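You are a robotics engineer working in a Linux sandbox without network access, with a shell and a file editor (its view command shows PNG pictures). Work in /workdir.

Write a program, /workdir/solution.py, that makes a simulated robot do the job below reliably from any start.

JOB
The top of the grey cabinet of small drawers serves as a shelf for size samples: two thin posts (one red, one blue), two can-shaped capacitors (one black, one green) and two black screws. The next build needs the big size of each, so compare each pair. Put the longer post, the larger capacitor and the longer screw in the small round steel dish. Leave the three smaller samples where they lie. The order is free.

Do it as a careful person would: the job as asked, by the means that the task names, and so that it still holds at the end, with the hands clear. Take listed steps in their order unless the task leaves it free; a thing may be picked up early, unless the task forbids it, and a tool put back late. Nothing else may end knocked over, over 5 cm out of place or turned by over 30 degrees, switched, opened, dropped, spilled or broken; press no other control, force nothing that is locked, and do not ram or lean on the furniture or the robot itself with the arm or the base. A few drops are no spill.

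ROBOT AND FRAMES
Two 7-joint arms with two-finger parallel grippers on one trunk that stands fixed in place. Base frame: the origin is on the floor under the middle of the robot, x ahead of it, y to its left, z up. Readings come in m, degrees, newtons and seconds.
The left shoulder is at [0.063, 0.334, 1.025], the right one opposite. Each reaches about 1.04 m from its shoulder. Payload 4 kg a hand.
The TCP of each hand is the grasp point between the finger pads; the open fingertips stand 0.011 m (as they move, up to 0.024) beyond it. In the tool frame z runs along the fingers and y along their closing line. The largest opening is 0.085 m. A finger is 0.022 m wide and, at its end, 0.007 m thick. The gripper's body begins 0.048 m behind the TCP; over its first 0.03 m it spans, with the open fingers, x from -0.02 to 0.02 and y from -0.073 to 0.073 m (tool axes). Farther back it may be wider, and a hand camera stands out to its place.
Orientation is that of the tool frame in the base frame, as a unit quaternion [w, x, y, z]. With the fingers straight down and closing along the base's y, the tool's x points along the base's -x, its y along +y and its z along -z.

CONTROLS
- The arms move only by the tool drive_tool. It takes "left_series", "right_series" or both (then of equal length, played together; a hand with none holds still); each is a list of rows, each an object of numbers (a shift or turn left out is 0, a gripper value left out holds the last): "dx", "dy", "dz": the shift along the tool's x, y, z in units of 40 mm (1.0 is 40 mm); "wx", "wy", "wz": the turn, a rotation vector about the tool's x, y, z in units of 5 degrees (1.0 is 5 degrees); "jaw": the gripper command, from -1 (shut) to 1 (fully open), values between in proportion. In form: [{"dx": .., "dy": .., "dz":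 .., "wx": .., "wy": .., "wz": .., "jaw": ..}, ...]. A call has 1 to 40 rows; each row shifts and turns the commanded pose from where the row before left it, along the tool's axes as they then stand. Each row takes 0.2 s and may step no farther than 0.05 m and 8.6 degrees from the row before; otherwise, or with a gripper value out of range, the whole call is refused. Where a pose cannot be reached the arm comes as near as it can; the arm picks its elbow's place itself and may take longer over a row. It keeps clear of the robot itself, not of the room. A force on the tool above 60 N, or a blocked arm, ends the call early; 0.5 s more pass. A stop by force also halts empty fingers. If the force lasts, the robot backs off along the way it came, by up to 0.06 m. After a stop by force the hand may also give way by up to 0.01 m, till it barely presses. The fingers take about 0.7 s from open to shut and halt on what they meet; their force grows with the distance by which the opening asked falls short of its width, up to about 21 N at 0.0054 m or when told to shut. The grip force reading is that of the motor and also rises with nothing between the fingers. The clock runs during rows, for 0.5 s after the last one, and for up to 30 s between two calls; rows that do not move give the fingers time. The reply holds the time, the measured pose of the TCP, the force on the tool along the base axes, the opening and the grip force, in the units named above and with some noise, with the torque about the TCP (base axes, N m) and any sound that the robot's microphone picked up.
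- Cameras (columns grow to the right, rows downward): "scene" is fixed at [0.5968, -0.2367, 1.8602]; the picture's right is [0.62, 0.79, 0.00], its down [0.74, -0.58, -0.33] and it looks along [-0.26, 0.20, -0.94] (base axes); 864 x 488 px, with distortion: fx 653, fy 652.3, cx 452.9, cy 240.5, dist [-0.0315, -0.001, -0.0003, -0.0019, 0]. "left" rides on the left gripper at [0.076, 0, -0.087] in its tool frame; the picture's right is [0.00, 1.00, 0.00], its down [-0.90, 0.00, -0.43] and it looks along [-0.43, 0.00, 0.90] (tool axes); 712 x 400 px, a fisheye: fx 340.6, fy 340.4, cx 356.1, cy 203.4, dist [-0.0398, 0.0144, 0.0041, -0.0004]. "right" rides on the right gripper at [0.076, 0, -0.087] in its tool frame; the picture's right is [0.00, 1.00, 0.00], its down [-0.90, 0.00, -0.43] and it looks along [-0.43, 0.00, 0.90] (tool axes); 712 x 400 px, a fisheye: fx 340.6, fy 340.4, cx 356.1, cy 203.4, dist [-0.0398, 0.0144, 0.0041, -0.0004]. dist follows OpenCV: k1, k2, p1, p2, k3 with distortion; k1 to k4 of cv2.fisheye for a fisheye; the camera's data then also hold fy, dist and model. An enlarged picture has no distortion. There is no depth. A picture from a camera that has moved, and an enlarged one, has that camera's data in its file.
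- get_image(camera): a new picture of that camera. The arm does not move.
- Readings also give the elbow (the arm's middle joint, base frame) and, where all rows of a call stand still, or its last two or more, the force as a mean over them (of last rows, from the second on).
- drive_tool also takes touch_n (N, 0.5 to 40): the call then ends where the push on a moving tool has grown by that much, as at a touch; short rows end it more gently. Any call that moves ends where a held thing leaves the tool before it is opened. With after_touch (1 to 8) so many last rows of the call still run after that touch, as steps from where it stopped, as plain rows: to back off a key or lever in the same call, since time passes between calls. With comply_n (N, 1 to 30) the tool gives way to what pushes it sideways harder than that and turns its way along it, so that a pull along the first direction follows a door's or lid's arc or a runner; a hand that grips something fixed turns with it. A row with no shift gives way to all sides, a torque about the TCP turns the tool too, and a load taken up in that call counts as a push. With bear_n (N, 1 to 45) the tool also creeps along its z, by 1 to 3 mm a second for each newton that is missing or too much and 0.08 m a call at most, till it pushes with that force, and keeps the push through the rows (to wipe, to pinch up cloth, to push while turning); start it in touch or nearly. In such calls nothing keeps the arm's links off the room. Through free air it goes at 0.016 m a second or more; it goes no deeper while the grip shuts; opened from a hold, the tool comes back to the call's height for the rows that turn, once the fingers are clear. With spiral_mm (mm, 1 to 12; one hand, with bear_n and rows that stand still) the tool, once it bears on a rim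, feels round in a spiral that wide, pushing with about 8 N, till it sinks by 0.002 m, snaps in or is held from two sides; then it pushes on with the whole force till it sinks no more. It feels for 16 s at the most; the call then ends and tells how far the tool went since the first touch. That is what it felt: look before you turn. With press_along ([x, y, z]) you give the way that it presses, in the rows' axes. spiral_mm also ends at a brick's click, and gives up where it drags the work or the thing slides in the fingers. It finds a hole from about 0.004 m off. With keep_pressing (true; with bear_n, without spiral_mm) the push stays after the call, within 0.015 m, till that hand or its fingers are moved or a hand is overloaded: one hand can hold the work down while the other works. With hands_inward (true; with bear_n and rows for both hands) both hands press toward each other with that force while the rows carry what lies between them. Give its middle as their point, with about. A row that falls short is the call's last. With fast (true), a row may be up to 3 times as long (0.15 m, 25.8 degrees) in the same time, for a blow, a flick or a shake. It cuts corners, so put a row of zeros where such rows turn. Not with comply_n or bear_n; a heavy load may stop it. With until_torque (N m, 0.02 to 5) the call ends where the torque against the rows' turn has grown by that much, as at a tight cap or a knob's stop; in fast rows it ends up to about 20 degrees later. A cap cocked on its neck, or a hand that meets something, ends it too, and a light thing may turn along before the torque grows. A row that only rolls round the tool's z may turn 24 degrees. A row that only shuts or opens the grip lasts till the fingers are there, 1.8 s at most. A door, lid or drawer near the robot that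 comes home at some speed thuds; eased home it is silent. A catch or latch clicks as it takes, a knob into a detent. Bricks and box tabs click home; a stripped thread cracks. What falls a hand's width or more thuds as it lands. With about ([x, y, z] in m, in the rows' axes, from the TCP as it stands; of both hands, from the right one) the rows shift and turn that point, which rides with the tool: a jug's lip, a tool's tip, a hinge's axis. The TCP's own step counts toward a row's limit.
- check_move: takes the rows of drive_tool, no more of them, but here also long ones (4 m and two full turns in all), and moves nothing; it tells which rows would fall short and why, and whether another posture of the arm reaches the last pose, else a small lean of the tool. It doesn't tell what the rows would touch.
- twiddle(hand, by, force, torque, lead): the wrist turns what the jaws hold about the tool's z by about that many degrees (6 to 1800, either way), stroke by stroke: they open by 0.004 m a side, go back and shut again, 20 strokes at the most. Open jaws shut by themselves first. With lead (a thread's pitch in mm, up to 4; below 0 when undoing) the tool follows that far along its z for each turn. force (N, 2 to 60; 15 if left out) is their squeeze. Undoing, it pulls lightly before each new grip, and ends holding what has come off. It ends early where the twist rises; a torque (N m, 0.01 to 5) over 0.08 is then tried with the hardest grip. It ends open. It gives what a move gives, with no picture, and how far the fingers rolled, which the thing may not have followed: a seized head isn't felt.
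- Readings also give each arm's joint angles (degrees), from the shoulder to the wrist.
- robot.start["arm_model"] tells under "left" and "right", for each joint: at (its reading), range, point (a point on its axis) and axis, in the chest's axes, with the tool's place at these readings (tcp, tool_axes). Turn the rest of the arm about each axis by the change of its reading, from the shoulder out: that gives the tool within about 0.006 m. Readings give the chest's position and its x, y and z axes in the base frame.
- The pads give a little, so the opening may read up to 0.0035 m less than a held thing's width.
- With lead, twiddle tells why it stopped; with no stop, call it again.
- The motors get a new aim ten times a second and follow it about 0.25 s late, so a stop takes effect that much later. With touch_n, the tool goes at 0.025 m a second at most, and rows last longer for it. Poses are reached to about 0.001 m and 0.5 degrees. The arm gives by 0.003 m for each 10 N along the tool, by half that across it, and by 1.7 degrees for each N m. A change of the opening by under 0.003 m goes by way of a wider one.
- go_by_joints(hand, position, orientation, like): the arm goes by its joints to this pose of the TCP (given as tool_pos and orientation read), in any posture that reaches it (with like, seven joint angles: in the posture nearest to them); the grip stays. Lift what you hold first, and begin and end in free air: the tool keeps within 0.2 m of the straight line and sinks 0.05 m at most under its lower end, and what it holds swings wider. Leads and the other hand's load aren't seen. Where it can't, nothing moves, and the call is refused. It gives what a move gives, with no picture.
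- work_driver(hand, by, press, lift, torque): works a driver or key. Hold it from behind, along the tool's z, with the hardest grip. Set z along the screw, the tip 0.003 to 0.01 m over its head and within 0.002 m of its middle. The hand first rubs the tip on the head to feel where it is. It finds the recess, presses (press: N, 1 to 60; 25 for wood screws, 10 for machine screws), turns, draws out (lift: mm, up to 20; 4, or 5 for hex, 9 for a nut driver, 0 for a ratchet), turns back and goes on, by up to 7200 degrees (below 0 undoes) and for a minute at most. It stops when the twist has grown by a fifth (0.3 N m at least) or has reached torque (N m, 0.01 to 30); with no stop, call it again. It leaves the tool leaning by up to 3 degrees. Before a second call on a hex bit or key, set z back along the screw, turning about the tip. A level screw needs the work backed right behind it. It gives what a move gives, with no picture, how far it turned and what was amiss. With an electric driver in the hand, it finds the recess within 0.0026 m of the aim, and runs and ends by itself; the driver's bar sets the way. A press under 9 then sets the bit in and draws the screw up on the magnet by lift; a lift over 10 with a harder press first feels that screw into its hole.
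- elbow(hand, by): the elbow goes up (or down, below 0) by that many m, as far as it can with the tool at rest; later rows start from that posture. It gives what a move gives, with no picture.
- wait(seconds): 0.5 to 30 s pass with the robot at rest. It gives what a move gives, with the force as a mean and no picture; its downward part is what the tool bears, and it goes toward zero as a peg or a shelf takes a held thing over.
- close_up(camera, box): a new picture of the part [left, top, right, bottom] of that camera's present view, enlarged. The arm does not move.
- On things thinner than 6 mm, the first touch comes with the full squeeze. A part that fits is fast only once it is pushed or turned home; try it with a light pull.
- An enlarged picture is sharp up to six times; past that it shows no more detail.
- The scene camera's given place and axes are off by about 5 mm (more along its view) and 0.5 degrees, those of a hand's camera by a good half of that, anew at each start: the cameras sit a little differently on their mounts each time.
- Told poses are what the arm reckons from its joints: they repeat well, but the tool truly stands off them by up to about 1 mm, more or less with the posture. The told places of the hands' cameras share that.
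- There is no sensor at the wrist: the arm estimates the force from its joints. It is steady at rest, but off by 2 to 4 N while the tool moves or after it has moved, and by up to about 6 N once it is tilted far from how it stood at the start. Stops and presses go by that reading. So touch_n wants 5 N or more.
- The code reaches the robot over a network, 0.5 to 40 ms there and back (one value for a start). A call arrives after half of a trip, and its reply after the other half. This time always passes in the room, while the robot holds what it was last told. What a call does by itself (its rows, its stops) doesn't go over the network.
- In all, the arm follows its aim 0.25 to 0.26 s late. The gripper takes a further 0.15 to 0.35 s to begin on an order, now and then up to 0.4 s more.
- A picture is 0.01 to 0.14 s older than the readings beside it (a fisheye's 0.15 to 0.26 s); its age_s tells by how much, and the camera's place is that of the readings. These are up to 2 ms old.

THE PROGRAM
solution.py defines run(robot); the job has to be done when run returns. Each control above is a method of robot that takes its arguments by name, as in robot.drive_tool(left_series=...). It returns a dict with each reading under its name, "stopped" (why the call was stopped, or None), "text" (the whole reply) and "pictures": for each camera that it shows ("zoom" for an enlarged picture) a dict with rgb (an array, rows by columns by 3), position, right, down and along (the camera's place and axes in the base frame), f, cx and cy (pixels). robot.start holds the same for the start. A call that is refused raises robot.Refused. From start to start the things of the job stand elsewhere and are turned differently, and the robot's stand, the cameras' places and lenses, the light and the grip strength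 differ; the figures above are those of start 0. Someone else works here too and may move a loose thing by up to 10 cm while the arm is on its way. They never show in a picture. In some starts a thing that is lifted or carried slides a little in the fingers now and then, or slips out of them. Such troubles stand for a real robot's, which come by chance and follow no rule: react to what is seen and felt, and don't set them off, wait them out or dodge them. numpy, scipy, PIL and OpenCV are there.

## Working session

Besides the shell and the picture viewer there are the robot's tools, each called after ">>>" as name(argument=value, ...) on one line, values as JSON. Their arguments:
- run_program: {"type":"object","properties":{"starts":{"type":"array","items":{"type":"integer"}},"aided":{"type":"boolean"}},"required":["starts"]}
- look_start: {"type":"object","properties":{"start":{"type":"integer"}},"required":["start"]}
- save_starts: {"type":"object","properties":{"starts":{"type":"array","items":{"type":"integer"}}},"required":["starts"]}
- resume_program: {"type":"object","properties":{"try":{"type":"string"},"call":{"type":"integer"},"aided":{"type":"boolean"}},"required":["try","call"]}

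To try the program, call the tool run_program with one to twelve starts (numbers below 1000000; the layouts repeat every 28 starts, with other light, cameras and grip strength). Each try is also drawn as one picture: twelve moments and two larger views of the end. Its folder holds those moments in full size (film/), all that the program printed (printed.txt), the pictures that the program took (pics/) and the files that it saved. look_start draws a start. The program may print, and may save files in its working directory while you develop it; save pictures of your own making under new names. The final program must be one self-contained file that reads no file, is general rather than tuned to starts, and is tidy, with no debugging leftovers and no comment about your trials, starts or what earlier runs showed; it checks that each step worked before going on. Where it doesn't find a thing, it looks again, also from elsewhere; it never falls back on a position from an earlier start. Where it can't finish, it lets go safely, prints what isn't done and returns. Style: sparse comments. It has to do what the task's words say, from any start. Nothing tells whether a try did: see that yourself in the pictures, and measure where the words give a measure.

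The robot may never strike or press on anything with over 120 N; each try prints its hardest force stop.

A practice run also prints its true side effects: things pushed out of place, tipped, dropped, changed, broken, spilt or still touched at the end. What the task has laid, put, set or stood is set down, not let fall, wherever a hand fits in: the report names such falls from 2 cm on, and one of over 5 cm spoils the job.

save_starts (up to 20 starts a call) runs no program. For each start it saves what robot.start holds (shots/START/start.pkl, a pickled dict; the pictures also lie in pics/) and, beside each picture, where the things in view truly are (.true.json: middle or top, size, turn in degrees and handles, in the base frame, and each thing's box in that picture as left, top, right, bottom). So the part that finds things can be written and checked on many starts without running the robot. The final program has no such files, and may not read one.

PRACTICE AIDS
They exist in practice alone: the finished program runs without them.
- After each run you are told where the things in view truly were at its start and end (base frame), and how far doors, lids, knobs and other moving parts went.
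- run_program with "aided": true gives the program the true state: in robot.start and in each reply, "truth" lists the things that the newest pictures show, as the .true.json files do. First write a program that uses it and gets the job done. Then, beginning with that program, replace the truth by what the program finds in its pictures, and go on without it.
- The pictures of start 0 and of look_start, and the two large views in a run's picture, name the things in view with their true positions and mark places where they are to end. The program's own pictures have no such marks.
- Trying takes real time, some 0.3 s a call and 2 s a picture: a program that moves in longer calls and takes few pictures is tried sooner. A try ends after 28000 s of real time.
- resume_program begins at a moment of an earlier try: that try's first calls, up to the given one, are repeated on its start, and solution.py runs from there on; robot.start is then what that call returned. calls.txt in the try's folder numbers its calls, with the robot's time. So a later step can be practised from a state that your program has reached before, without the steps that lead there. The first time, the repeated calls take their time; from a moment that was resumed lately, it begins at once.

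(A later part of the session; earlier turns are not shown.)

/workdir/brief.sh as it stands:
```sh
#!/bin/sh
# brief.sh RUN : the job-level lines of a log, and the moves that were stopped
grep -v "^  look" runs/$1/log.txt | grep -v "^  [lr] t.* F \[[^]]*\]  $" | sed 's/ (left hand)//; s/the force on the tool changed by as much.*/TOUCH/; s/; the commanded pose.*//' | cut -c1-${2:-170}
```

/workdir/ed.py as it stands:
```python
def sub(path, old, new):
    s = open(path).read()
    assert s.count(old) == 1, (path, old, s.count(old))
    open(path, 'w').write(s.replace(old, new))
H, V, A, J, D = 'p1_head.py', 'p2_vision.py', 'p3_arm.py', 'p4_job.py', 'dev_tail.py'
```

>>> run_program(starts=[36,37,38,39,40,41])

```text
start 36: the program ran to its end; ended at 503 s after 284 calls; force stops 0; side effects: none; picture: runs/015_start36/film.png
truly, at the start (base frame, m): long standoff middle [0.491, -0.028, 1.053], turned -90.0 degrees; steel parts dish middle [0.491, 0.297, 0.759], turned -138.0 degrees; large capacitor middle [0.492, -0.121, 1.056], turned -90.0 degrees; long screw middle [0.491, -0.224, 1.053], turned -90.0 degrees; ferrite ring middle [0.46, -0.184, 0.983], turned -84.0 degrees; small capacitor middle [0.551, -0.177, 1.054], turned -90.0 degrees; short standoff middle [0.551, -0.08, 1.053], turned -90.0 degrees; FERRITES drawer middle [0.514, -0.199, 0.999], slid to 0.0 (shut 0.0, open 0.125); SPACERS drawer middle [0.514, -0.102, 0.999], slid to 0.0 (shut 0.0, open 0.125); plug cover middle [0.46, -0.29, 0.985], turned -100.0 degrees; landing skid middle [0.46, 0.004, 0.984], turned -91.0 degrees; PLUG CAPS drawer middle [0.514, -0.296, 0.999], slid to 0.0 (shut 0.0, open 0.125); SKIDS drawer middle [0.514, -0.005, 0.999], slid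 to 0.0 (shut 0.0, open 0.125); WASHERS drawer middle [0.514, -0.199, 0.926], slid to 0.0 (shut 0.0, open 0.125); CAPS 1000 drawer middle [0.514, -0.102, 0.926], slid to 0.0 (shut 0.0, open 0.125); small parts cabinet middle [0.52, -0.15, 0.9], turned -90.0 degrees
truly, at the end (base frame, m): long standoff middle [0.484, 0.295, 0.757], turned -90.0 degrees; steel parts dish middle [0.493, 0.296, 0.759], turned -138.0 degrees; large capacitor middle [0.493, 0.296, 0.76], turned -91.0 degrees; long screw middle [0.507, 0.296, 0.757], turned -88.0 degrees; plug cover middle [0.46, -0.29, 0.985], turned -100.0 degrees; PLUG CAPS drawer middle [0.514, -0.296, 0.999], slid to 0.0 (shut 0.0, open 0.125); short screw middle [0.551, -0.273, 1.053], turned -90.0 degrees; GROMMETS drawer middle [0.514, -0.296, 0.926], slid to 0.0 (shut 0.0, open 0.125); ferrite ring middle [0.46, -0.184, 0.983], turned -84.0 degrees; FERRITES drawer middle [0.514, -0.199, 0.999], slid to 0.0 (shut 0.0, open 0.125); small capacitor middle [0.551, -0.177, 1.054], turned -90.0 degrees; POSTS 35 drawer middle [0.514, -0.296, 0.853], slid to 0.0 (shut 0.0, open 0.125); WASHERS drawer middle [0.514, -0.199, 0.926], slid to 0.0 (shut 0.0, open 0.125)
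truly, parts that move: FERRITES drawer slides from 0 (shut) to 125 (open) mm: 0 at the start, 0 to 0 on the way, 0 at the end; SPACERS drawer slides from 0 (shut) to 125 (open) mm: 0 at the start, 0 to 0 on the way, 0 at the end; PLUG CAPS drawer slides from 0 (shut) to 125 (open) mm: 0 at the start, 0 to 0 on the way, 0 at the end; SKIDS drawer slides from 0 (shut) to 125 (open) mm: 0 at the start, 0 to 0 on the way, 0 at the end; WASHERS drawer slides from 0 (shut) to 125 (open) mm: 0 at the start, 0 to 0 on the way, 0 at the end; CAPS 1000 drawer slides from 0 (shut) to 125 (open) mm: 0 at the start, 0 to 0 on the way, 0 at the end; CAPS 470 drawer slides from 0 (shut) to 125 (open) mm: 0 at the start, 0 to 0 on the way, 0 at the end; GROMMETS drawer slides from 0 (shut) to 125 (open) mm: 0 at the start, 0 to 0 on the way, 0 at the end
post: blue 37 mm against red 21 mm
screw: black 32 mm against black 11 mm
capacitor: green 22 mm against black 14 mm
the screw left the fingers
the screw left the fingers
the screw left the fingers
the fingers missed the screw
the fingers missed the screw
the screw could not be brought to the dish
not done: no bigger screw seen in the dish

start 37: the program ran to its end; ended at 208 s after 118 calls; force stops 0; side effects: none; picture: runs/015_start37/film.png
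truly, at the start (base frame, m): long standoff middle [0.541, -0.028, 1.053], turned -90.0 degrees; steel parts dish middle [0.532, 0.138, 0.759], turned -110.0 degrees; large capacitor middle [0.542, -0.121, 1.056], turned -90.0 degrees; long screw middle [0.541, -0.224, 1.053], turned -90.0 degrees; ferrite ring middle [0.51, -0.184, 0.983], turned -84.0 degrees; small capacitor middle [0.601, -0.177, 1.054], turned -90.0 degrees; plug cover middle [0.51, -0.29, 0.985], turned -100.0 degrees; FERRITES drawer middle [0.564, -0.199, 0.999], slid to 0.0 (shut 0.0, open 0.125); SPACERS drawer middle [0.564, -0.102, 0.999], slid to 0.0 (shut 0.0, open 0.125); short standoff middle [0.601, -0.08, 1.053], turned -90.0 degrees; short screw middle [0.601, -0.273, 1.053], turned -90.0 degrees; plug cover middle [0.536, -0.288, 0.985], turned -80.0 degrees; PLUG CAPS drawer middle [0.564, -0.296, 0.999], slid to 0.0 (shut 0.0, open 0.125); SKIDS drawer middle [0.564, -0.005, 0.999], slid to 0.0 (shut 0.0, open 0.125); WASHERS drawer middle [0.564, -0.199, 0.926], slid to 0.0 (shut 0.0, open 0.125); CAPS 1000 drawer middle [0.564, -0.102, 0.926], slid to 0.0 (shut 0.0, open 0.125)
truly, at the end (base frame, m): long standoff middle [0.468, -0.059, 0.753], turned -90.0 degrees; steel parts dish middle [0.533, 0.138, 0.759], turned -109.0 degrees; large capacitor middle [0.535, 0.139, 0.76], turned -90.0 degrees; long screw middle [0.546, 0.138, 0.757], turned -91.0 degrees; plug cover middle [0.51, -0.29, 0.985], turned -100.0 degrees; PLUG CAPS drawer middle [0.564, -0.296, 0.999], slid to 0.0 (shut 0.0, open 0.125); short screw middle [0.601, -0.273, 1.053], turned -90.0 degrees; GROMMETS drawer middle [0.564, -0.296, 0.926], slid to 0.0 (shut 0.0, open 0.125); ferrite ring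 middle [0.51, -0.184, 0.983], turned -84.0 degrees; FERRITES drawer middle [0.564, -0.199, 0.999], slid to 0.0 (shut 0.0, open 0.125); small capacitor middle [0.601, -0.177, 1.054], turned -90.0 degrees; POSTS 35 drawer middle [0.564, -0.296, 0.853], slid to 0.0 (shut 0.0, open 0.125); WASHERS drawer middle [0.564, -0.199, 0.926], slid to 0.0 (shut 0.0, open 0.125)
truly, parts that move: FERRITES drawer slides from 0 (shut) to 125 (open) mm: 0 at the start, 0 to 0 on the way, 0 at the end; SPACERS drawer slides from 0 (shut) to 125 (open) mm: 0 at the start, 0 to 0 on the way, 0 at the end; PLUG CAPS drawer slides from 0 (shut) to 125 (open) mm: 0 at the start, 0 to 0 on the way, 0 at the end; SKIDS drawer slides from 0 (shut) to 125 (open) mm: 0 at the start, 0 to 0 on the way, 0 at the end; WASHERS drawer slides from 0 (shut) to 125 (open) mm: 0 at the start, 0 to 0 on the way, 0 at the end; CAPS 1000 drawer slides from 0 (shut) to 125 (open) mm: 0 at the start, 0 to 0 on the way, 0 at the end; CAPS 470 drawer slides from 0 (shut) to 125 (open) mm: 0 at the start, 0 to 0 on the way, 0 at the end; GROMMETS drawer slides from 0 (shut) to 125 (open) mm: 0 at the start, 0 to 0 on the way, 0 at the end
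post: blue 37 mm against red 21 mm
screw: black 33 mm against black 12 mm
capacitor: green 23 mm against black 14 mm
no hand gets at the post
the screw left the fingers
the screw left the fingers
no hand gets at the post
no hand gets at the post
not done: no bigger post seen in the dish

start 38: the program ran to its end; ended at 506 s after 271 calls; force stops 0; side effects: long standoff on the floor; nut dish was pushed out of place; pack was pushed out of place; pack red was pushed out of place; pack black was pushed out of place; long standoff was dropped, not set down; picture: runs/015_start38/film.png
truly, at the start (base frame, m): long standoff middle [0.441, -0.028, 1.053], turned -90.0 degrees; steel parts dish middle [0.489, 0.226, 0.759], turned 164.0 degrees; large capacitor middle [0.442, -0.121, 1.056], turned -90.0 degrees; long screw middle [0.441, -0.224, 1.053], turned -90.0 degrees; small capacitor middle [0.501, -0.177, 1.054], turned -90.0 degrees; short standoff middle [0.501, -0.08, 1.053], turned -90.0 degrees; landing skid middle [0.41, 0.004, 0.984], turned -91.0 degrees; FERRITES drawer middle [0.464, -0.199, 0.999], slid to 0.0 (shut 0.0, open 0.125); SKIDS drawer middle [0.464, -0.005, 0.999], slid to 0.0 (shut 0.0, open 0.125); SPACERS drawer middle [0.464, -0.102, 0.999], slid to 0.0 (shut 0.0, open 0.125); plug cover middle [0.41, -0.29, 0.985], turned -100.0 degrees; PLUG CAPS drawer middle [0.464, -0.296, 0.999], slid to 0.0 (shut 0.0, open 0.125); WASHERS drawer middle [0.464, -0.199, 0.926], slid to 0.0 (shut 0.0, open 0.125); CAPS 470 drawer middle [0.464, -0.005, 0.926], slid to 0.0 (shut 0.0, open 0.125); CAPS 1000 drawer middle [0.464, -0.102, 0.926], slid to 0.0 (shut 0.0, open 0.125); GROMMETS drawer middle [0.464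, -0.296, 0.926], slid to 0.0 (shut 0.0, open 0.125)
truly, at the end (base frame, m): long standoff middle [0.424, 1.242, 0.003], turned -23.0 degrees; steel parts dish middle [0.637, 0.081, 0.759], turned 120.0 degrees; large capacitor middle [0.459, -0.093, 1.056], turned -91.0 degrees; long screw middle [0.77, 0.285, 0.753], turned 109.0 degrees; PLUG CAPS drawer middle [0.464, -0.296, 0.999], slid to 0.0 (shut 0.0, open 0.125); short screw middle [0.501, -0.273, 1.053], turned -90.0 degrees; GROMMETS drawer middle [0.464, -0.296, 0.926], slid to 0.0 (shut 0.0, open 0.125); FERRITES drawer middle [0.464, -0.199, 0.999], slid to 0.0 (shut 0.0, open 0.125); small capacitor middle [0.501, -0.177, 1.054], turned -90.0 degrees; POSTS 35 drawer middle [0.464, -0.296, 0.853], slid to 0.0 (shut 0.0, open 0.125); WASHERS drawer middle [0.464, -0.199, 0.926], slid to 0.0 (shut 0.0, open 0.125); SPACERS drawer middle [0.464, -0.102, 0.999], slid to 0.0 (shut 0.0, open 0.125); POSTS 20 drawer middle [0.464, -0.199, 0.853], slid to 0.0 (shut 0.0, open 0.125)
truly, parts that move: FERRITES drawer slides from 0 (shut) to 125 (open) mm: 0 at the start, 0 to 0 on the way, 0 at the end; SKIDS drawer slides from 0 (shut) to 125 (open) mm: 0 at the start, 0 to 0 on the way, 0 at the end; SPACERS drawer slides from 0 (shut) to 125 (open) mm: 0 at the start, 0 to 0 on the way, 0 at the end; PLUG CAPS drawer slides from 0 (shut) to 125 (open) mm: 0 at the start, 0 to 0 on the way, 0 at the end; WASHERS drawer slides from 0 (shut) to 125 (open) mm: 0 at the start, 0 to 0 on the way, 0 at the end; CAPS 470 drawer slides from 0 (shut) to 125 (open) mm: 0 at the start, 0 to 0 on the way, 0 at the end; CAPS 1000 drawer slides from 0 (shut) to 125 (open) mm: 0 at the start, 0 to 0 on the way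, 0 at the end; GROMMETS drawer slides from 0 (shut) to 125 (open) mm: 0 at the start, 0 to 0 on the way, 0 at the end
post: blue 37 mm against red 21 mm
screw: black 33 mm against black 12 mm
capacitor: green 23 mm against black 14 mm
the post left the fingers
the dish is not to be seen
the left arm fell short of its aim
the dish is not to be seen
the dish is not to be seen
the dish is not to be seen
the left arm fell short of its aim
the dish is not to be seen
the dish is not to be seen
the dish is not to be seen
the left arm fell short of its aim
the dish is not to be seen
not done: no bigger post, screw, capacitor seen in the dish

start 39: the program ran to its end; ended at 141 s after 87 calls; force stops 0; side effects: none; picture: runs/015_start39/film.png
truly, at the start (base frame, m): long standoff middle [0.491, -0.078, 1.053], turned -90.0 degrees; steel parts dish middle [0.546, 0.281, 0.759], turned -80.0 degrees; large capacitor middle [0.492, -0.171, 1.056], turned -90.0 degrees; long screw middle [0.491, -0.274, 1.053], turned -90.0 degrees; small capacitor middle [0.551, -0.227, 1.054], turned -90.0 degrees; short standoff middle [0.551, -0.13, 1.053], turned -90.0 degrees; landing skid middle [0.46, -0.046, 0.984], turned -91.0 degrees; FERRITES drawer middle [0.514, -0.249, 0.999], slid to 0.0 (shut 0.0, open 0.125); SPACERS drawer middle [0.514, -0.152, 0.999], slid to 0.0 (shut 0.0, open 0.125); SKIDS drawer middle [0.514, -0.055, 0.999], slid to 0.0 (shut 0.0, open 0.125); PLUG CAPS drawer middle [0.514, -0.346, 0.999], slid to 0.0 (shut 0.0, open 0.125); WASHERS drawer middle [0.514, -0.249, 0.926], slid to 0.0 (shut 0.0, open 0.125); CAPS 1000 drawer middle [0.514, -0.152, 0.926], slid to 0.0 (shut 0.0, open 0.125); CAPS 470 drawer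 middle [0.514, -0.055, 0.926], slid to 0.0 (shut 0.0, open 0.125); small parts cabinet middle [0.52, -0.2, 0.9], turned -90.0 degrees; GROMMETS drawer middle [0.514, -0.346, 0.926], slid to 0.0 (shut 0.0, open 0.125)
truly, at the end (base frame, m): long standoff middle [0.536, 0.28, 0.757], turned -90.0 degrees; steel parts dish middle [0.546, 0.281, 0.759], turned -80.0 degrees; large capacitor middle [0.547, 0.282, 0.76], turned -90.0 degrees; long screw middle [0.559, 0.281, 0.757], turned -89.0 degrees; PLUG CAPS drawer middle [0.514, -0.346, 0.999], slid to 0.0 (shut 0.0, open 0.125); short screw middle [0.551, -0.323, 1.053], turned -90.0 degrees; GROMMETS drawer middle [0.514, -0.346, 0.926], slid to -0.0 (shut 0.0, open 0.125); FERRITES drawer middle [0.514, -0.249, 0.999], slid to 0.0 (shut 0.0, open 0.125); small capacitor middle [0.551, -0.227, 1.054], turned -90.0 degrees; WASHERS drawer middle [0.514, -0.249, 0.926], slid to -0.0 (shut 0.0, open 0.125); POSTS 35 drawer middle [0.514, -0.346, 0.853], slid to 0.0 (shut 0.0, open 0.125); SPACERS drawer middle [0.514, -0.152, 0.999], slid to 0.0 (shut 0.0, open 0.125); short standoff middle [0.551, -0.13, 1.053], turned -90.0 degrees; small parts cabinet middle [0.52, -0.2, 0.9], turned -90.0 degrees; POSTS 20 drawer middle [0.514, -0.249, 0.853], slid to 0.0 (shut 0.0, open 0.125); CAPS 1000 drawer middle [0.514, -0.152, 0.926], slid to 0.0 (shut 0.0, open 0.125)
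truly, parts that move: FERRITES drawer slides from 0 (shut) to 125 (open) mm: 0 at the start, 0 to 0 on the way, 0 at the end; SPACERS drawer slides from 0 (shut) to 125 (open) mm: 0 at the start, 0 to 0 on the way, 0 at the end; SKIDS drawer slides from 0 (shut) to 125 (open) mm: 0 at the start, 0 to 0 on the way, 0 at the end; PLUG CAPS drawer slides from 0 (shut) to 125 (open) mm: 0 at the start, 0 to 0 on the way, 0 at the end; WASHERS drawer slides from 0 (shut) to 125 (open) mm: 0 at the start, 0 to 0 on the way, -0 at the end; CAPS 1000 drawer slides from 0 (shut) to 125 (open) mm: 0 at the start, 0 to 0 on the way, 0 at the end; CAPS 470 drawer slides from 0 (shut) to 125 (open) mm: 0 at the start, 0 to 0 on the way, 0 at the end; GROMMETS drawer slides from 0 (shut) to 125 (open) mm: 0 at the start, 0 to 0 on the way, -0 at the end
post: blue 37 mm against red 21 mm
screw: black 32 mm against black 11 mm
capacitor: green 22 mm against black 14 mm
all three are in the dish

start 40: the program ran to its end; ended at 137 s after 85 calls; force stops 0; side effects: none; picture: runs/015_start40/film.png
truly, at the start (base frame, m): long standoff middle [0.541, -0.078, 1.053], turned -90.0 degrees; steel parts dish middle [0.476, 0.229, 0.759], turned -117.0 degrees; large capacitor middle [0.542, -0.171, 1.056], turned -90.0 degrees; long screw middle [0.541, -0.274, 1.053], turned -90.0 degrees; ferrite ring middle [0.51, -0.234, 0.983], turned -84.0 degrees; landing skid middle [0.51, -0.046, 0.984], turned -91.0 degrees; short standoff middle [0.601, -0.13, 1.053], turned -90.0 degrees; SPACERS drawer middle [0.564, -0.152, 0.999], slid to 0.0 (shut 0.0, open 0.125); landing skid middle [0.536, -0.037, 0.984], turned -86.0 degrees; small capacitor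 middle [0.601, -0.227, 1.054], turned -90.0 degrees; ferrite ring middle [0.536, -0.239, 0.983], turned -78.0 degrees; FERRITES drawer middle [0.564, -0.249, 0.999], slid to 0.0 (shut 0.0, open 0.125); SKIDS drawer middle [0.564, -0.055, 0.999], slid to 0.0 (shut 0.0, open 0.125); plug cover middle [0.51, -0.34, 0.985], turned -100.0 degrees; PLUG CAPS drawer middle [0.564, -0.346, 0.999], slid to 0.0 (shut 0.0, open 0.125); CAPS 1000 drawer middle [0.564, -0.152, 0.926], slid to 0.0 (shut 0.0, open 0.125)
truly, at the end (base frame, m): long standoff middle [0.464, 0.228, 0.757], turned -91.0 degrees; steel parts dish middle [0.477, 0.229, 0.759], turned -117.0 degrees; large capacitor middle [0.478, 0.229, 0.76], turned -91.0 degrees; long screw middle [0.493, 0.233, 0.756], turned -91.0 degrees; plug cover middle [0.51, -0.34, 0.985], turned -100.0 degrees; PLUG CAPS drawer middle [0.564, -0.346, 0.999], slid to 0.0 (shut 0.0, open 0.125); ferrite ring middle [0.51, -0.234, 0.983], turned -84.0 degrees; GROMMETS drawer middle [0.564, -0.346, 0.926], slid to 0.0 (shut 0.0, open 0.125); FERRITES drawer middle [0.564, -0.249, 0.999], slid to 0.0 (shut 0.0, open 0.125); small capacitor middle [0.601, -0.227, 1.054], turned -90.0 degrees; WASHERS drawer middle [0.564, -0.249, 0.926], slid to 0.0 (shut 0.0, open 0.125); POSTS 35 drawer middle [0.564, -0.346, 0.853], slid to 0.0 (shut 0.0, open 0.125); SPACERS drawer middle [0.564, -0.152, 0.999], slid to 0.0 (shut 0.0, open 0.125)
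truly, parts that move: SPACERS drawer slides from 0 (shut) to 125 (open) mm: 0 at the start, 0 to 0 on the way, 0 at the end; FERRITES drawer slides from 0 (shut) to 125 (open) mm: 0 at the start, 0 to 0 on the way, 0 at the end; SKIDS drawer slides from 0 (shut) to 125 (open) mm: 0 at the start, 0 to 0 on the way, 0 at the end; PLUG CAPS drawer slides from 0 (shut) to 125 (open) mm: 0 at the start, 0 to 0 on the way, 0 at the end; CAPS 1000 drawer slides from 0 (shut) to 125 (open) mm: 0 at the start, 0 to 0 on the way, 0 at the end; WASHERS drawer slides from 0 (shut) to 125 (open) mm: 0 at the start, 0 to 0 on the way, 0 at the end; GROMMETS drawer slides from 0 (shut) to 125 (open) mm: 0 at the start, 0 to 0 on the way, 0 at the end; POSTS 35 drawer slides from 0 (shut) to 125 (open) mm: 0 at the start, 0 to 0 on the way, 0 at the end
post: blue 37 mm against red 21 mm
screw: black 32 mm against black 11 mm
capacitor: green 22 mm against black 14 mm
all three are in the dish

start 41: the program ran to its end; ended at 162 s after 103 calls; force stops 0; side effects: none; picture: runs/015_start41/film.png
truly, at the start (base frame, m): long standoff middle [0.441, -0.078, 1.053], turned -90.0 degrees; steel parts dish middle [0.46, 0.253, 0.759], turned 140.0 degrees; large capacitor middle [0.442, -0.171, 1.056], turned -90.0 degrees; long screw middle [0.441, -0.274, 1.053], turned -90.0 degrees; small capacitor middle [0.501, -0.227, 1.054], turned -90.0 degrees; short standoff middle [0.501, -0.13, 1.053], turned -90.0 degrees; FERRITES drawer middle [0.464, -0.249, 0.999], slid to 0.0 (shut 0.0, open 0.125); SPACERS drawer middle [0.464, -0.152, 0.999], slid to 0.0 (shut 0.0, open 0.125); SKIDS drawer middle [0.464, -0.055, 0.999], slid to 0.0 (shut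 0.0, open 0.125); PLUG CAPS drawer middle [0.464, -0.346, 0.999], slid to 0.0 (shut 0.0, open 0.125); WASHERS drawer middle [0.464, -0.249, 0.926], slid to 0.0 (shut 0.0, open 0.125); CAPS 1000 drawer middle [0.464, -0.152, 0.926], slid to 0.0 (shut 0.0, open 0.125); CAPS 470 drawer middle [0.464, -0.055, 0.926], slid to 0.0 (shut 0.0, open 0.125); small parts cabinet middle [0.47, -0.2, 0.9], turned -90.0 degrees; GROMMETS drawer middle [0.464, -0.346, 0.926], slid to 0.0 (shut 0.0, open 0.125); POSTS 20 drawer middle [0.464, -0.249, 0.853], slid to 0.0 (shut 0.0, open 0.125)
truly, at the end (base frame, m): long standoff middle [0.449, 0.253, 0.757], turned -91.0 degrees; steel parts dish middle [0.462, 0.253, 0.759], turned 140.0 degrees; large capacitor middle [0.463, 0.251, 0.76], turned -90.0 degrees; long screw middle [0.475, 0.253, 0.757], turned -90.0 degrees; PLUG CAPS drawer middle [0.464, -0.346, 0.999], slid to 0.0 (shut 0.0, open 0.125); short screw middle [0.501, -0.323, 1.053], turned -90.0 degrees; GROMMETS drawer middle [0.464, -0.346, 0.926], slid to 0.0 (shut 0.0, open 0.125); FERRITES drawer middle [0.464, -0.249, 0.999], slid to 0.0 (shut 0.0, open 0.125); small capacitor middle [0.501, -0.227, 1.054], turned -90.0 degrees; WASHERS drawer middle [0.464, -0.249, 0.926], slid to 0.0 (shut 0.0, open 0.125); POSTS 35 drawer middle [0.464, -0.346, 0.853], slid to 0.0 (shut 0.0, open 0.125); SPACERS drawer middle [0.464, -0.152, 0.999], slid to 0.0 (shut 0.0, open 0.125); short standoff middle [0.501, -0.13, 1.053], turned -90.0 degrees; small parts cabinet middle [0.47, -0.2, 0.9], turned -90.0 degrees; POSTS 20 drawer middle [0.464, -0.249, 0.853], slid to 0.0 (shut 0.0, open 0.125); CAPS 1000 drawer middle [0.464, -0.152, 0.926], slid to 0.0 (shut 0.0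, open 0.125)
truly, parts that move: FERRITES drawer slides from 0 (shut) to 125 (open) mm: 0 at the start, 0 to 0 on the way, 0 at the end; SPACERS drawer slides from 0 (shut) to 125 (open) mm: 0 at the start, 0 to 0 on the way, 0 at the end; SKIDS drawer slides from 0 (shut) to 125 (open) mm: 0 at the start, 0 to 0 on the way, 0 at the end; PLUG CAPS drawer slides from 0 (shut) to 125 (open) mm: 0 at the start, 0 to 0 on the way, 0 at the end; WASHERS drawer slides from 0 (shut) to 125 (open) mm: 0 at the start, 0 to 0 on the way, 0 at the end; CAPS 1000 drawer slides from 0 (shut) to 125 (open) mm: 0 at the start, 0 to 0 on the way, 0 at the end; CAPS 470 drawer slides from 0 (shut) to 125 (open) mm: 0 at the start, 0 to 0 on the way, 0 at the end; GROMMETS drawer slides from 0 (shut) to 125 (open) mm: 0 at the start, 0 to 0 on the way, 0 at the end
post: blue 37 mm against red 21 mm
screw: black 33 mm against black 11 mm
capacitor: green 22 mm against black 14 mm
the capacitor left the fingers
all three are in the dish
```

```bash
cd /workdir && python3 stats.py $(ls runs | tail -1 | cut -c1-3)
```

```text
015_start36 l:pos@s | l:scr@s LOST(0.53 -0.00 1.08) search l:scr@s LOST(0.52 -0.17 1.08) miss l:scr@s LOST(0.52 0.10 1.08) search l:scr@s | l:cap@s | search | search l:scr@b[yaw10 w32 room-8.1] miss l:scr@b[yaw10 w32 room-7.5] miss l:scr@b[yaw3 w32 room-8.1] miss l:scr@b[yaw15 w32 room-6.6] miss l:scr@b[yaw18 w32 room-6.1] miss l:scr@b[yaw18 w32 room-6.1] miss l:scr@b[yaw18 w32 room-6.1] miss search l:scr@b[yaw1 w32 room-7.7] miss l:scr@b[yaw3 w32 room-8.1] miss l:scr@b[yaw3 w32 room-7.6] miss l:scr@b[yaw6 w32 room-8.6] miss l:scr@b[yaw-74 w3 room-8.1] miss l:scr@b[yaw-71 w3 room-7.7] miss l:scr@b[yaw18 w32 room-7.0] miss FAIL | not done: no bigger screw seen in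 the di
015_start37 search noplan:pos FAIL | l:scr@s LOST(0.57 -0.06 1.08) l:scr@s LOST(0.57 -0.01 1.08) search l:scr@s | l:cap@s | noplan:pos FAIL | noplan:pos FAIL | not done: no bigger post seen in the dis
015_start38 l:pos@s LOST(0.45 0.24 1.03) search l:pos@b[yaw-1 w37 room-1.9] miss l:pos@b[yaw1 w37 room-3.2] miss l:pos@b[yaw-0 w37 room-2.4] | l:scr@s miss l:scr@s miss l:scr@s nodish nodish nodish nodish nodish FAIL | l:cap@s nodish nodish nodish nodish SHORT FAIL | LOST(0.44 -0.13 1.08) nodish nodish nodish nodish nodish nodish nodish FAIL | nodish nodish nodish nodish search! FAIL | l:cap@s SHORT FAIL | nodish nodish nodish nodish nodish nodish nodish FAIL | nodish nodish nodish nodish FAIL | l:cap@s SHORT FAIL | nodish nodish nodish not done: no bigger post, screw, capacit
015_start39 l:pos@s | l:scr@s | l:cap@s | all three are in the dish
015_start40 l:pos@s | l:scr@s | l:cap@s | all three are in the dish
015_start41 l:pos@s | l:scr@s | l:cap@s LOST(0.43 0.07 1.07) search l:cap@s | all three are in the dish
```

```bash
cd /workdir
grep -v "^  look" runs/015_start38/log.txt | sed 's/ (left hand)//; s/the force on the tool changed by as much.*/TOUCH/; s/; the commanded pose.*//; s/err \[[^]]*\]//' | cut -c1-170 | awk '/^plan.*bench/{n++} n>=3' | head -62 | grep -v "^sight.*shelf" | cut -c1-150
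```

```text
plan [left <post bench [0.6924, 0.1252] 90> arr] -> <grip [0.6976, 0.1252, 0.7469, -0.2042, -9.9999, 0.0356] w0.0374 gap0.0534 room-0.0024>
  l t122.3 at [0.698, 0.125, 0.836, -0.345, -9.984, 0.03]  gap 0.0531 F [-0.7, -0.2, 0.1]  
  l t125.6 at [0.698, 0.125, 0.777, -0.46, -9.984, 0.04]  gap 0.0531 F [0.0, -0.7, 1.1]  
  l t126.9 at [0.697, 0.126, 0.763, 0.0, -10.098, 0.115]  gap 0.0531 F [-0.8, 0.0, 0.5]  
  l t129.2 at [0.698, 0.126, 0.751, 0.0, -10.098, 0.115]  gap 0.0531 F [-0.7, 1.5, 1.5] stopped in row 9: TOUCH
  l t130.4 at [0.698, 0.126, 0.753, 0.0, -10.098, 0.115]  gap 0.0531 F [-0.8, 0.9, -1.4]  
  l t131.5 at [0.698, 0.125, 0.753, 0.0, -10.098, 0.115] err  gap 0.0413 F [-0.2, 1.1, -0.8]  
  l t132.6 at [0.699, 0.125, 0.754, 0.115, -10.213, 0.104] err  gap 0.0347 F [-0.5, 0.3, 0.9]  
  l t134.5 at [0.698, 0.125, 0.798, 0.0, -9.756, -0.115]  gap 0.0347 F [-0.1, 1.7, -3.0]  
pick <post bench [0.6924, 0.1252] 90> -> True felt {'shelf': 1.0497, 'bench': 0.7536}
  l t138.7 at [0.488, 0.217, 0.791, -90.332, 0.236, 25.162]  gap 0.0347 F [-0.3, 0.8, -1.4]  
see_dish True [0.488, 0.2242]
  l t140.3 at [0.489, 0.219, 0.775, -89.917, -0.671, 24.987]  gap 0.0347 F [-0.4, 1.6, 7.2]  
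  l t141.5 at [0.489, 0.218, 0.774, -89.917, -0.671, 24.828]  gap 0.0347 F [-0.9, 1.5, -1.3] stopped in row 3: TOUCH
over_dish [] -> True
  l t142.7 at [0.488, 0.218, 0.775, -89.751, -0.3, 25.259]  gap 0.0347 F [0.0, 1.5, -1.1]  
  l t143.9 at [0.488, 0.218, 0.776, -89.751, -0.3, 25.259] err  gap 0.0399 F [0.3, 0.7, 0.5]  
  l t145.6 at [0.488, 0.218, 0.81, -89.751, -0.3, 25.259]  gap 0.0403 F [-0.1, 0.4, 0.5]  
put_in_dish [<post dish [0.488, 0.2275] 90> <grip [0.6976, 0.1252, 0.7469, -0.2042, -9.9999, 0.0356] w0.0374 gap0.0534 room-0.0024>] -> None
  l t147.5 at [0.488, 0.269, 0.864, -90.083, 0.181, 24.987]  gap 0.0 F [0.1, 0.3, 0.5]  
see_dish True [0.4877, 0.223]
sight [left <post dish [0.4722, 0.2358] 90> dish [0.4877, 0.223] 0.0450] -> view
fetch [<post dish [0.4722, 0.2358] 90>] -> None
  l t153.1 at [0.441, -0.181, 1.099, -89.917, -0.181, 24.987]  gap 0.0 F [-1.4, 1.1, -0.6]  
plan [left <screw shelf [0.4402, -0.2249] 90> arr] -> <grip [0.4401, -0.2327, 1.0543, -90.2569, 0.1121, 24.9997] w0.0034 gap0.0234 room0.0040>
  l t156.1 at [0.44, -0.232, 1.079, -90.249, 0.054, 24.987]  gap 0.0228 F [1.1, 0.6, 1.3]  
  l t158.0 at [0.441, -0.233, 1.062, -90.249, 0.136, 24.908]  gap 0.0228 F [-1.1, 0.7, 0.4]  
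  l t160.2 at [0.441, -0.233, 1.053, -90.415, 0.253, 24.828]  gap 0.0228 F [-0.5, 1.0, 1.6] stopped in row 8: TOUCH
  l t162.1 at [0.441, -0.233, 1.078, -90.249, 0.136, 24.908]  gap 0.0228 F [-1.4, 0.8, -1.3]  
pick <screw shelf [0.441, -0.2252] 88> -> False felt {'shelf': 1.0497, 'bench': 0.7536, 'dish': 0.7697}
  l t163.8 at [0.441, -0.18, 1.099, -90.249, 0.136, 24.908]  gap 0.0 F [0.2, 0.3, 1.2]  
plan [left <screw shelf [0.4401, -0.2249] 90> arr] -> <grip [0.4401, -0.2327, 1.0543, -90.2697, 0.1177, 24.9997] w0.0034 gap0.0234 room0.0040>
  l t166.7 at [0.44, -0.233, 1.08, -90.166, -0.045, 25.084]  gap 0.0228 F [-1.0, 1.2, 0.0]  
  l t168.6 at [0.441, -0.233, 1.062, -90.166, -0.045, 25.084]  gap 0.0228 F [-0.4, 1.8, 1.2]  
  l t170.9 at [0.441, -0.232, 1.053, -90.249, 0.054, 24.987]  gap 0.0228 F [-0.1, 0.7, 1.3] stopped in row 9: TOUCH
  l t172.7 at [0.441, -0.232, 1.078, -90.166, -0.045, 25.084]  gap 0.0228 F [0.4, 1.5, -1.0]  
pick <screw shelf [0.4411, -0.2251] 87> -> False felt {'shelf': 1.0497, 'bench': 0.7536, 'dish': 0.7697}
  l t174.5 at [0.441, -0.18, 1.1, -90.083, 0.345, 24.987]  gap 0.0 F [-0.2, 0.4, 0.4]  
plan [left <screw shelf [0.4403, -0.225] 90> arr] -> <grip [0.4402, -0.2328, 1.0543, -90.2453, 0.107, 24.9998] w0.0034 gap0.0234 room0.0040>
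  l t177.3 at [0.44, -0.233, 1.079, -90.249, 0.054, 24.987]  gap 0.0228 F [0.1, 1.8, 0.9]  
  l t178.8 at [0.441, -0.233, 1.062, -90.249, 0.136, 25.066]  gap 0.0228 F [-0.5, 1.2, 0.4]  
  l t180.9 at [0.441, -0.233, 1.053, -90.249, 0.054, 24.987]  gap 0.0228 F [0.0, 1.2, 2.7] stopped in row 8: TOUCH
  l t182.1 at [0.441, -0.233, 1.053, -90.249, 0.054, 24.987] err  gap 0.0079 F [0.5, 0.4, 2.4]  
  l t183.2 at [0.441, -0.233, 1.053, -90.249, 0.054, 24.987] err  gap 0.0026 F [0.5, 0.6, 1.9]  
  l t184.7 at [0.441, -0.233, 1.078, -90.249, 0.054, 24.987]  gap 0.0026 F [-0.6, 1.4, -0.5]  
pick <screw shelf [0.4403, -0.225] 90> -> True felt {'shelf': 1.0493, 'bench': 0.7536, 'dish': 0.7697}
  l t189.8 at [0.45, 0.299, 0.798, -89.751, 0.028, 24.908]  gap 0.0026 F [-1.5, 0.9, 0.3]  
  l t191.8 at [0.499, 0.214, 0.795, -90.415, -0.072, 25.146]  gap 0.0026 F [-3.0, 3.0, 6.9]  
see_dish True [0.5117, 0.1997]
  l t193.4 at [0.523, 0.191, 0.794, -90.0, -0.327, 25.163]  gap 0.0026 F [-4.8, 4.0, 8.8]  
see_dish True [0.5368, 0.1767]
  l t195.0 at [0.55, 0.168, 0.794, -89.917, 0.145, 24.987]  gap 0.0026 F [-4.1, 3.6, 11.3]  
see_dish True [0.5633, 0.1537]
  l t196.6 at [0.575, 0.147, 0.793, -89.917, 0.227, 24.908]  gap 0.0026 F [-5.0, 4.5, 12.6]  
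see_dish True [0.588, 0.1312]
```

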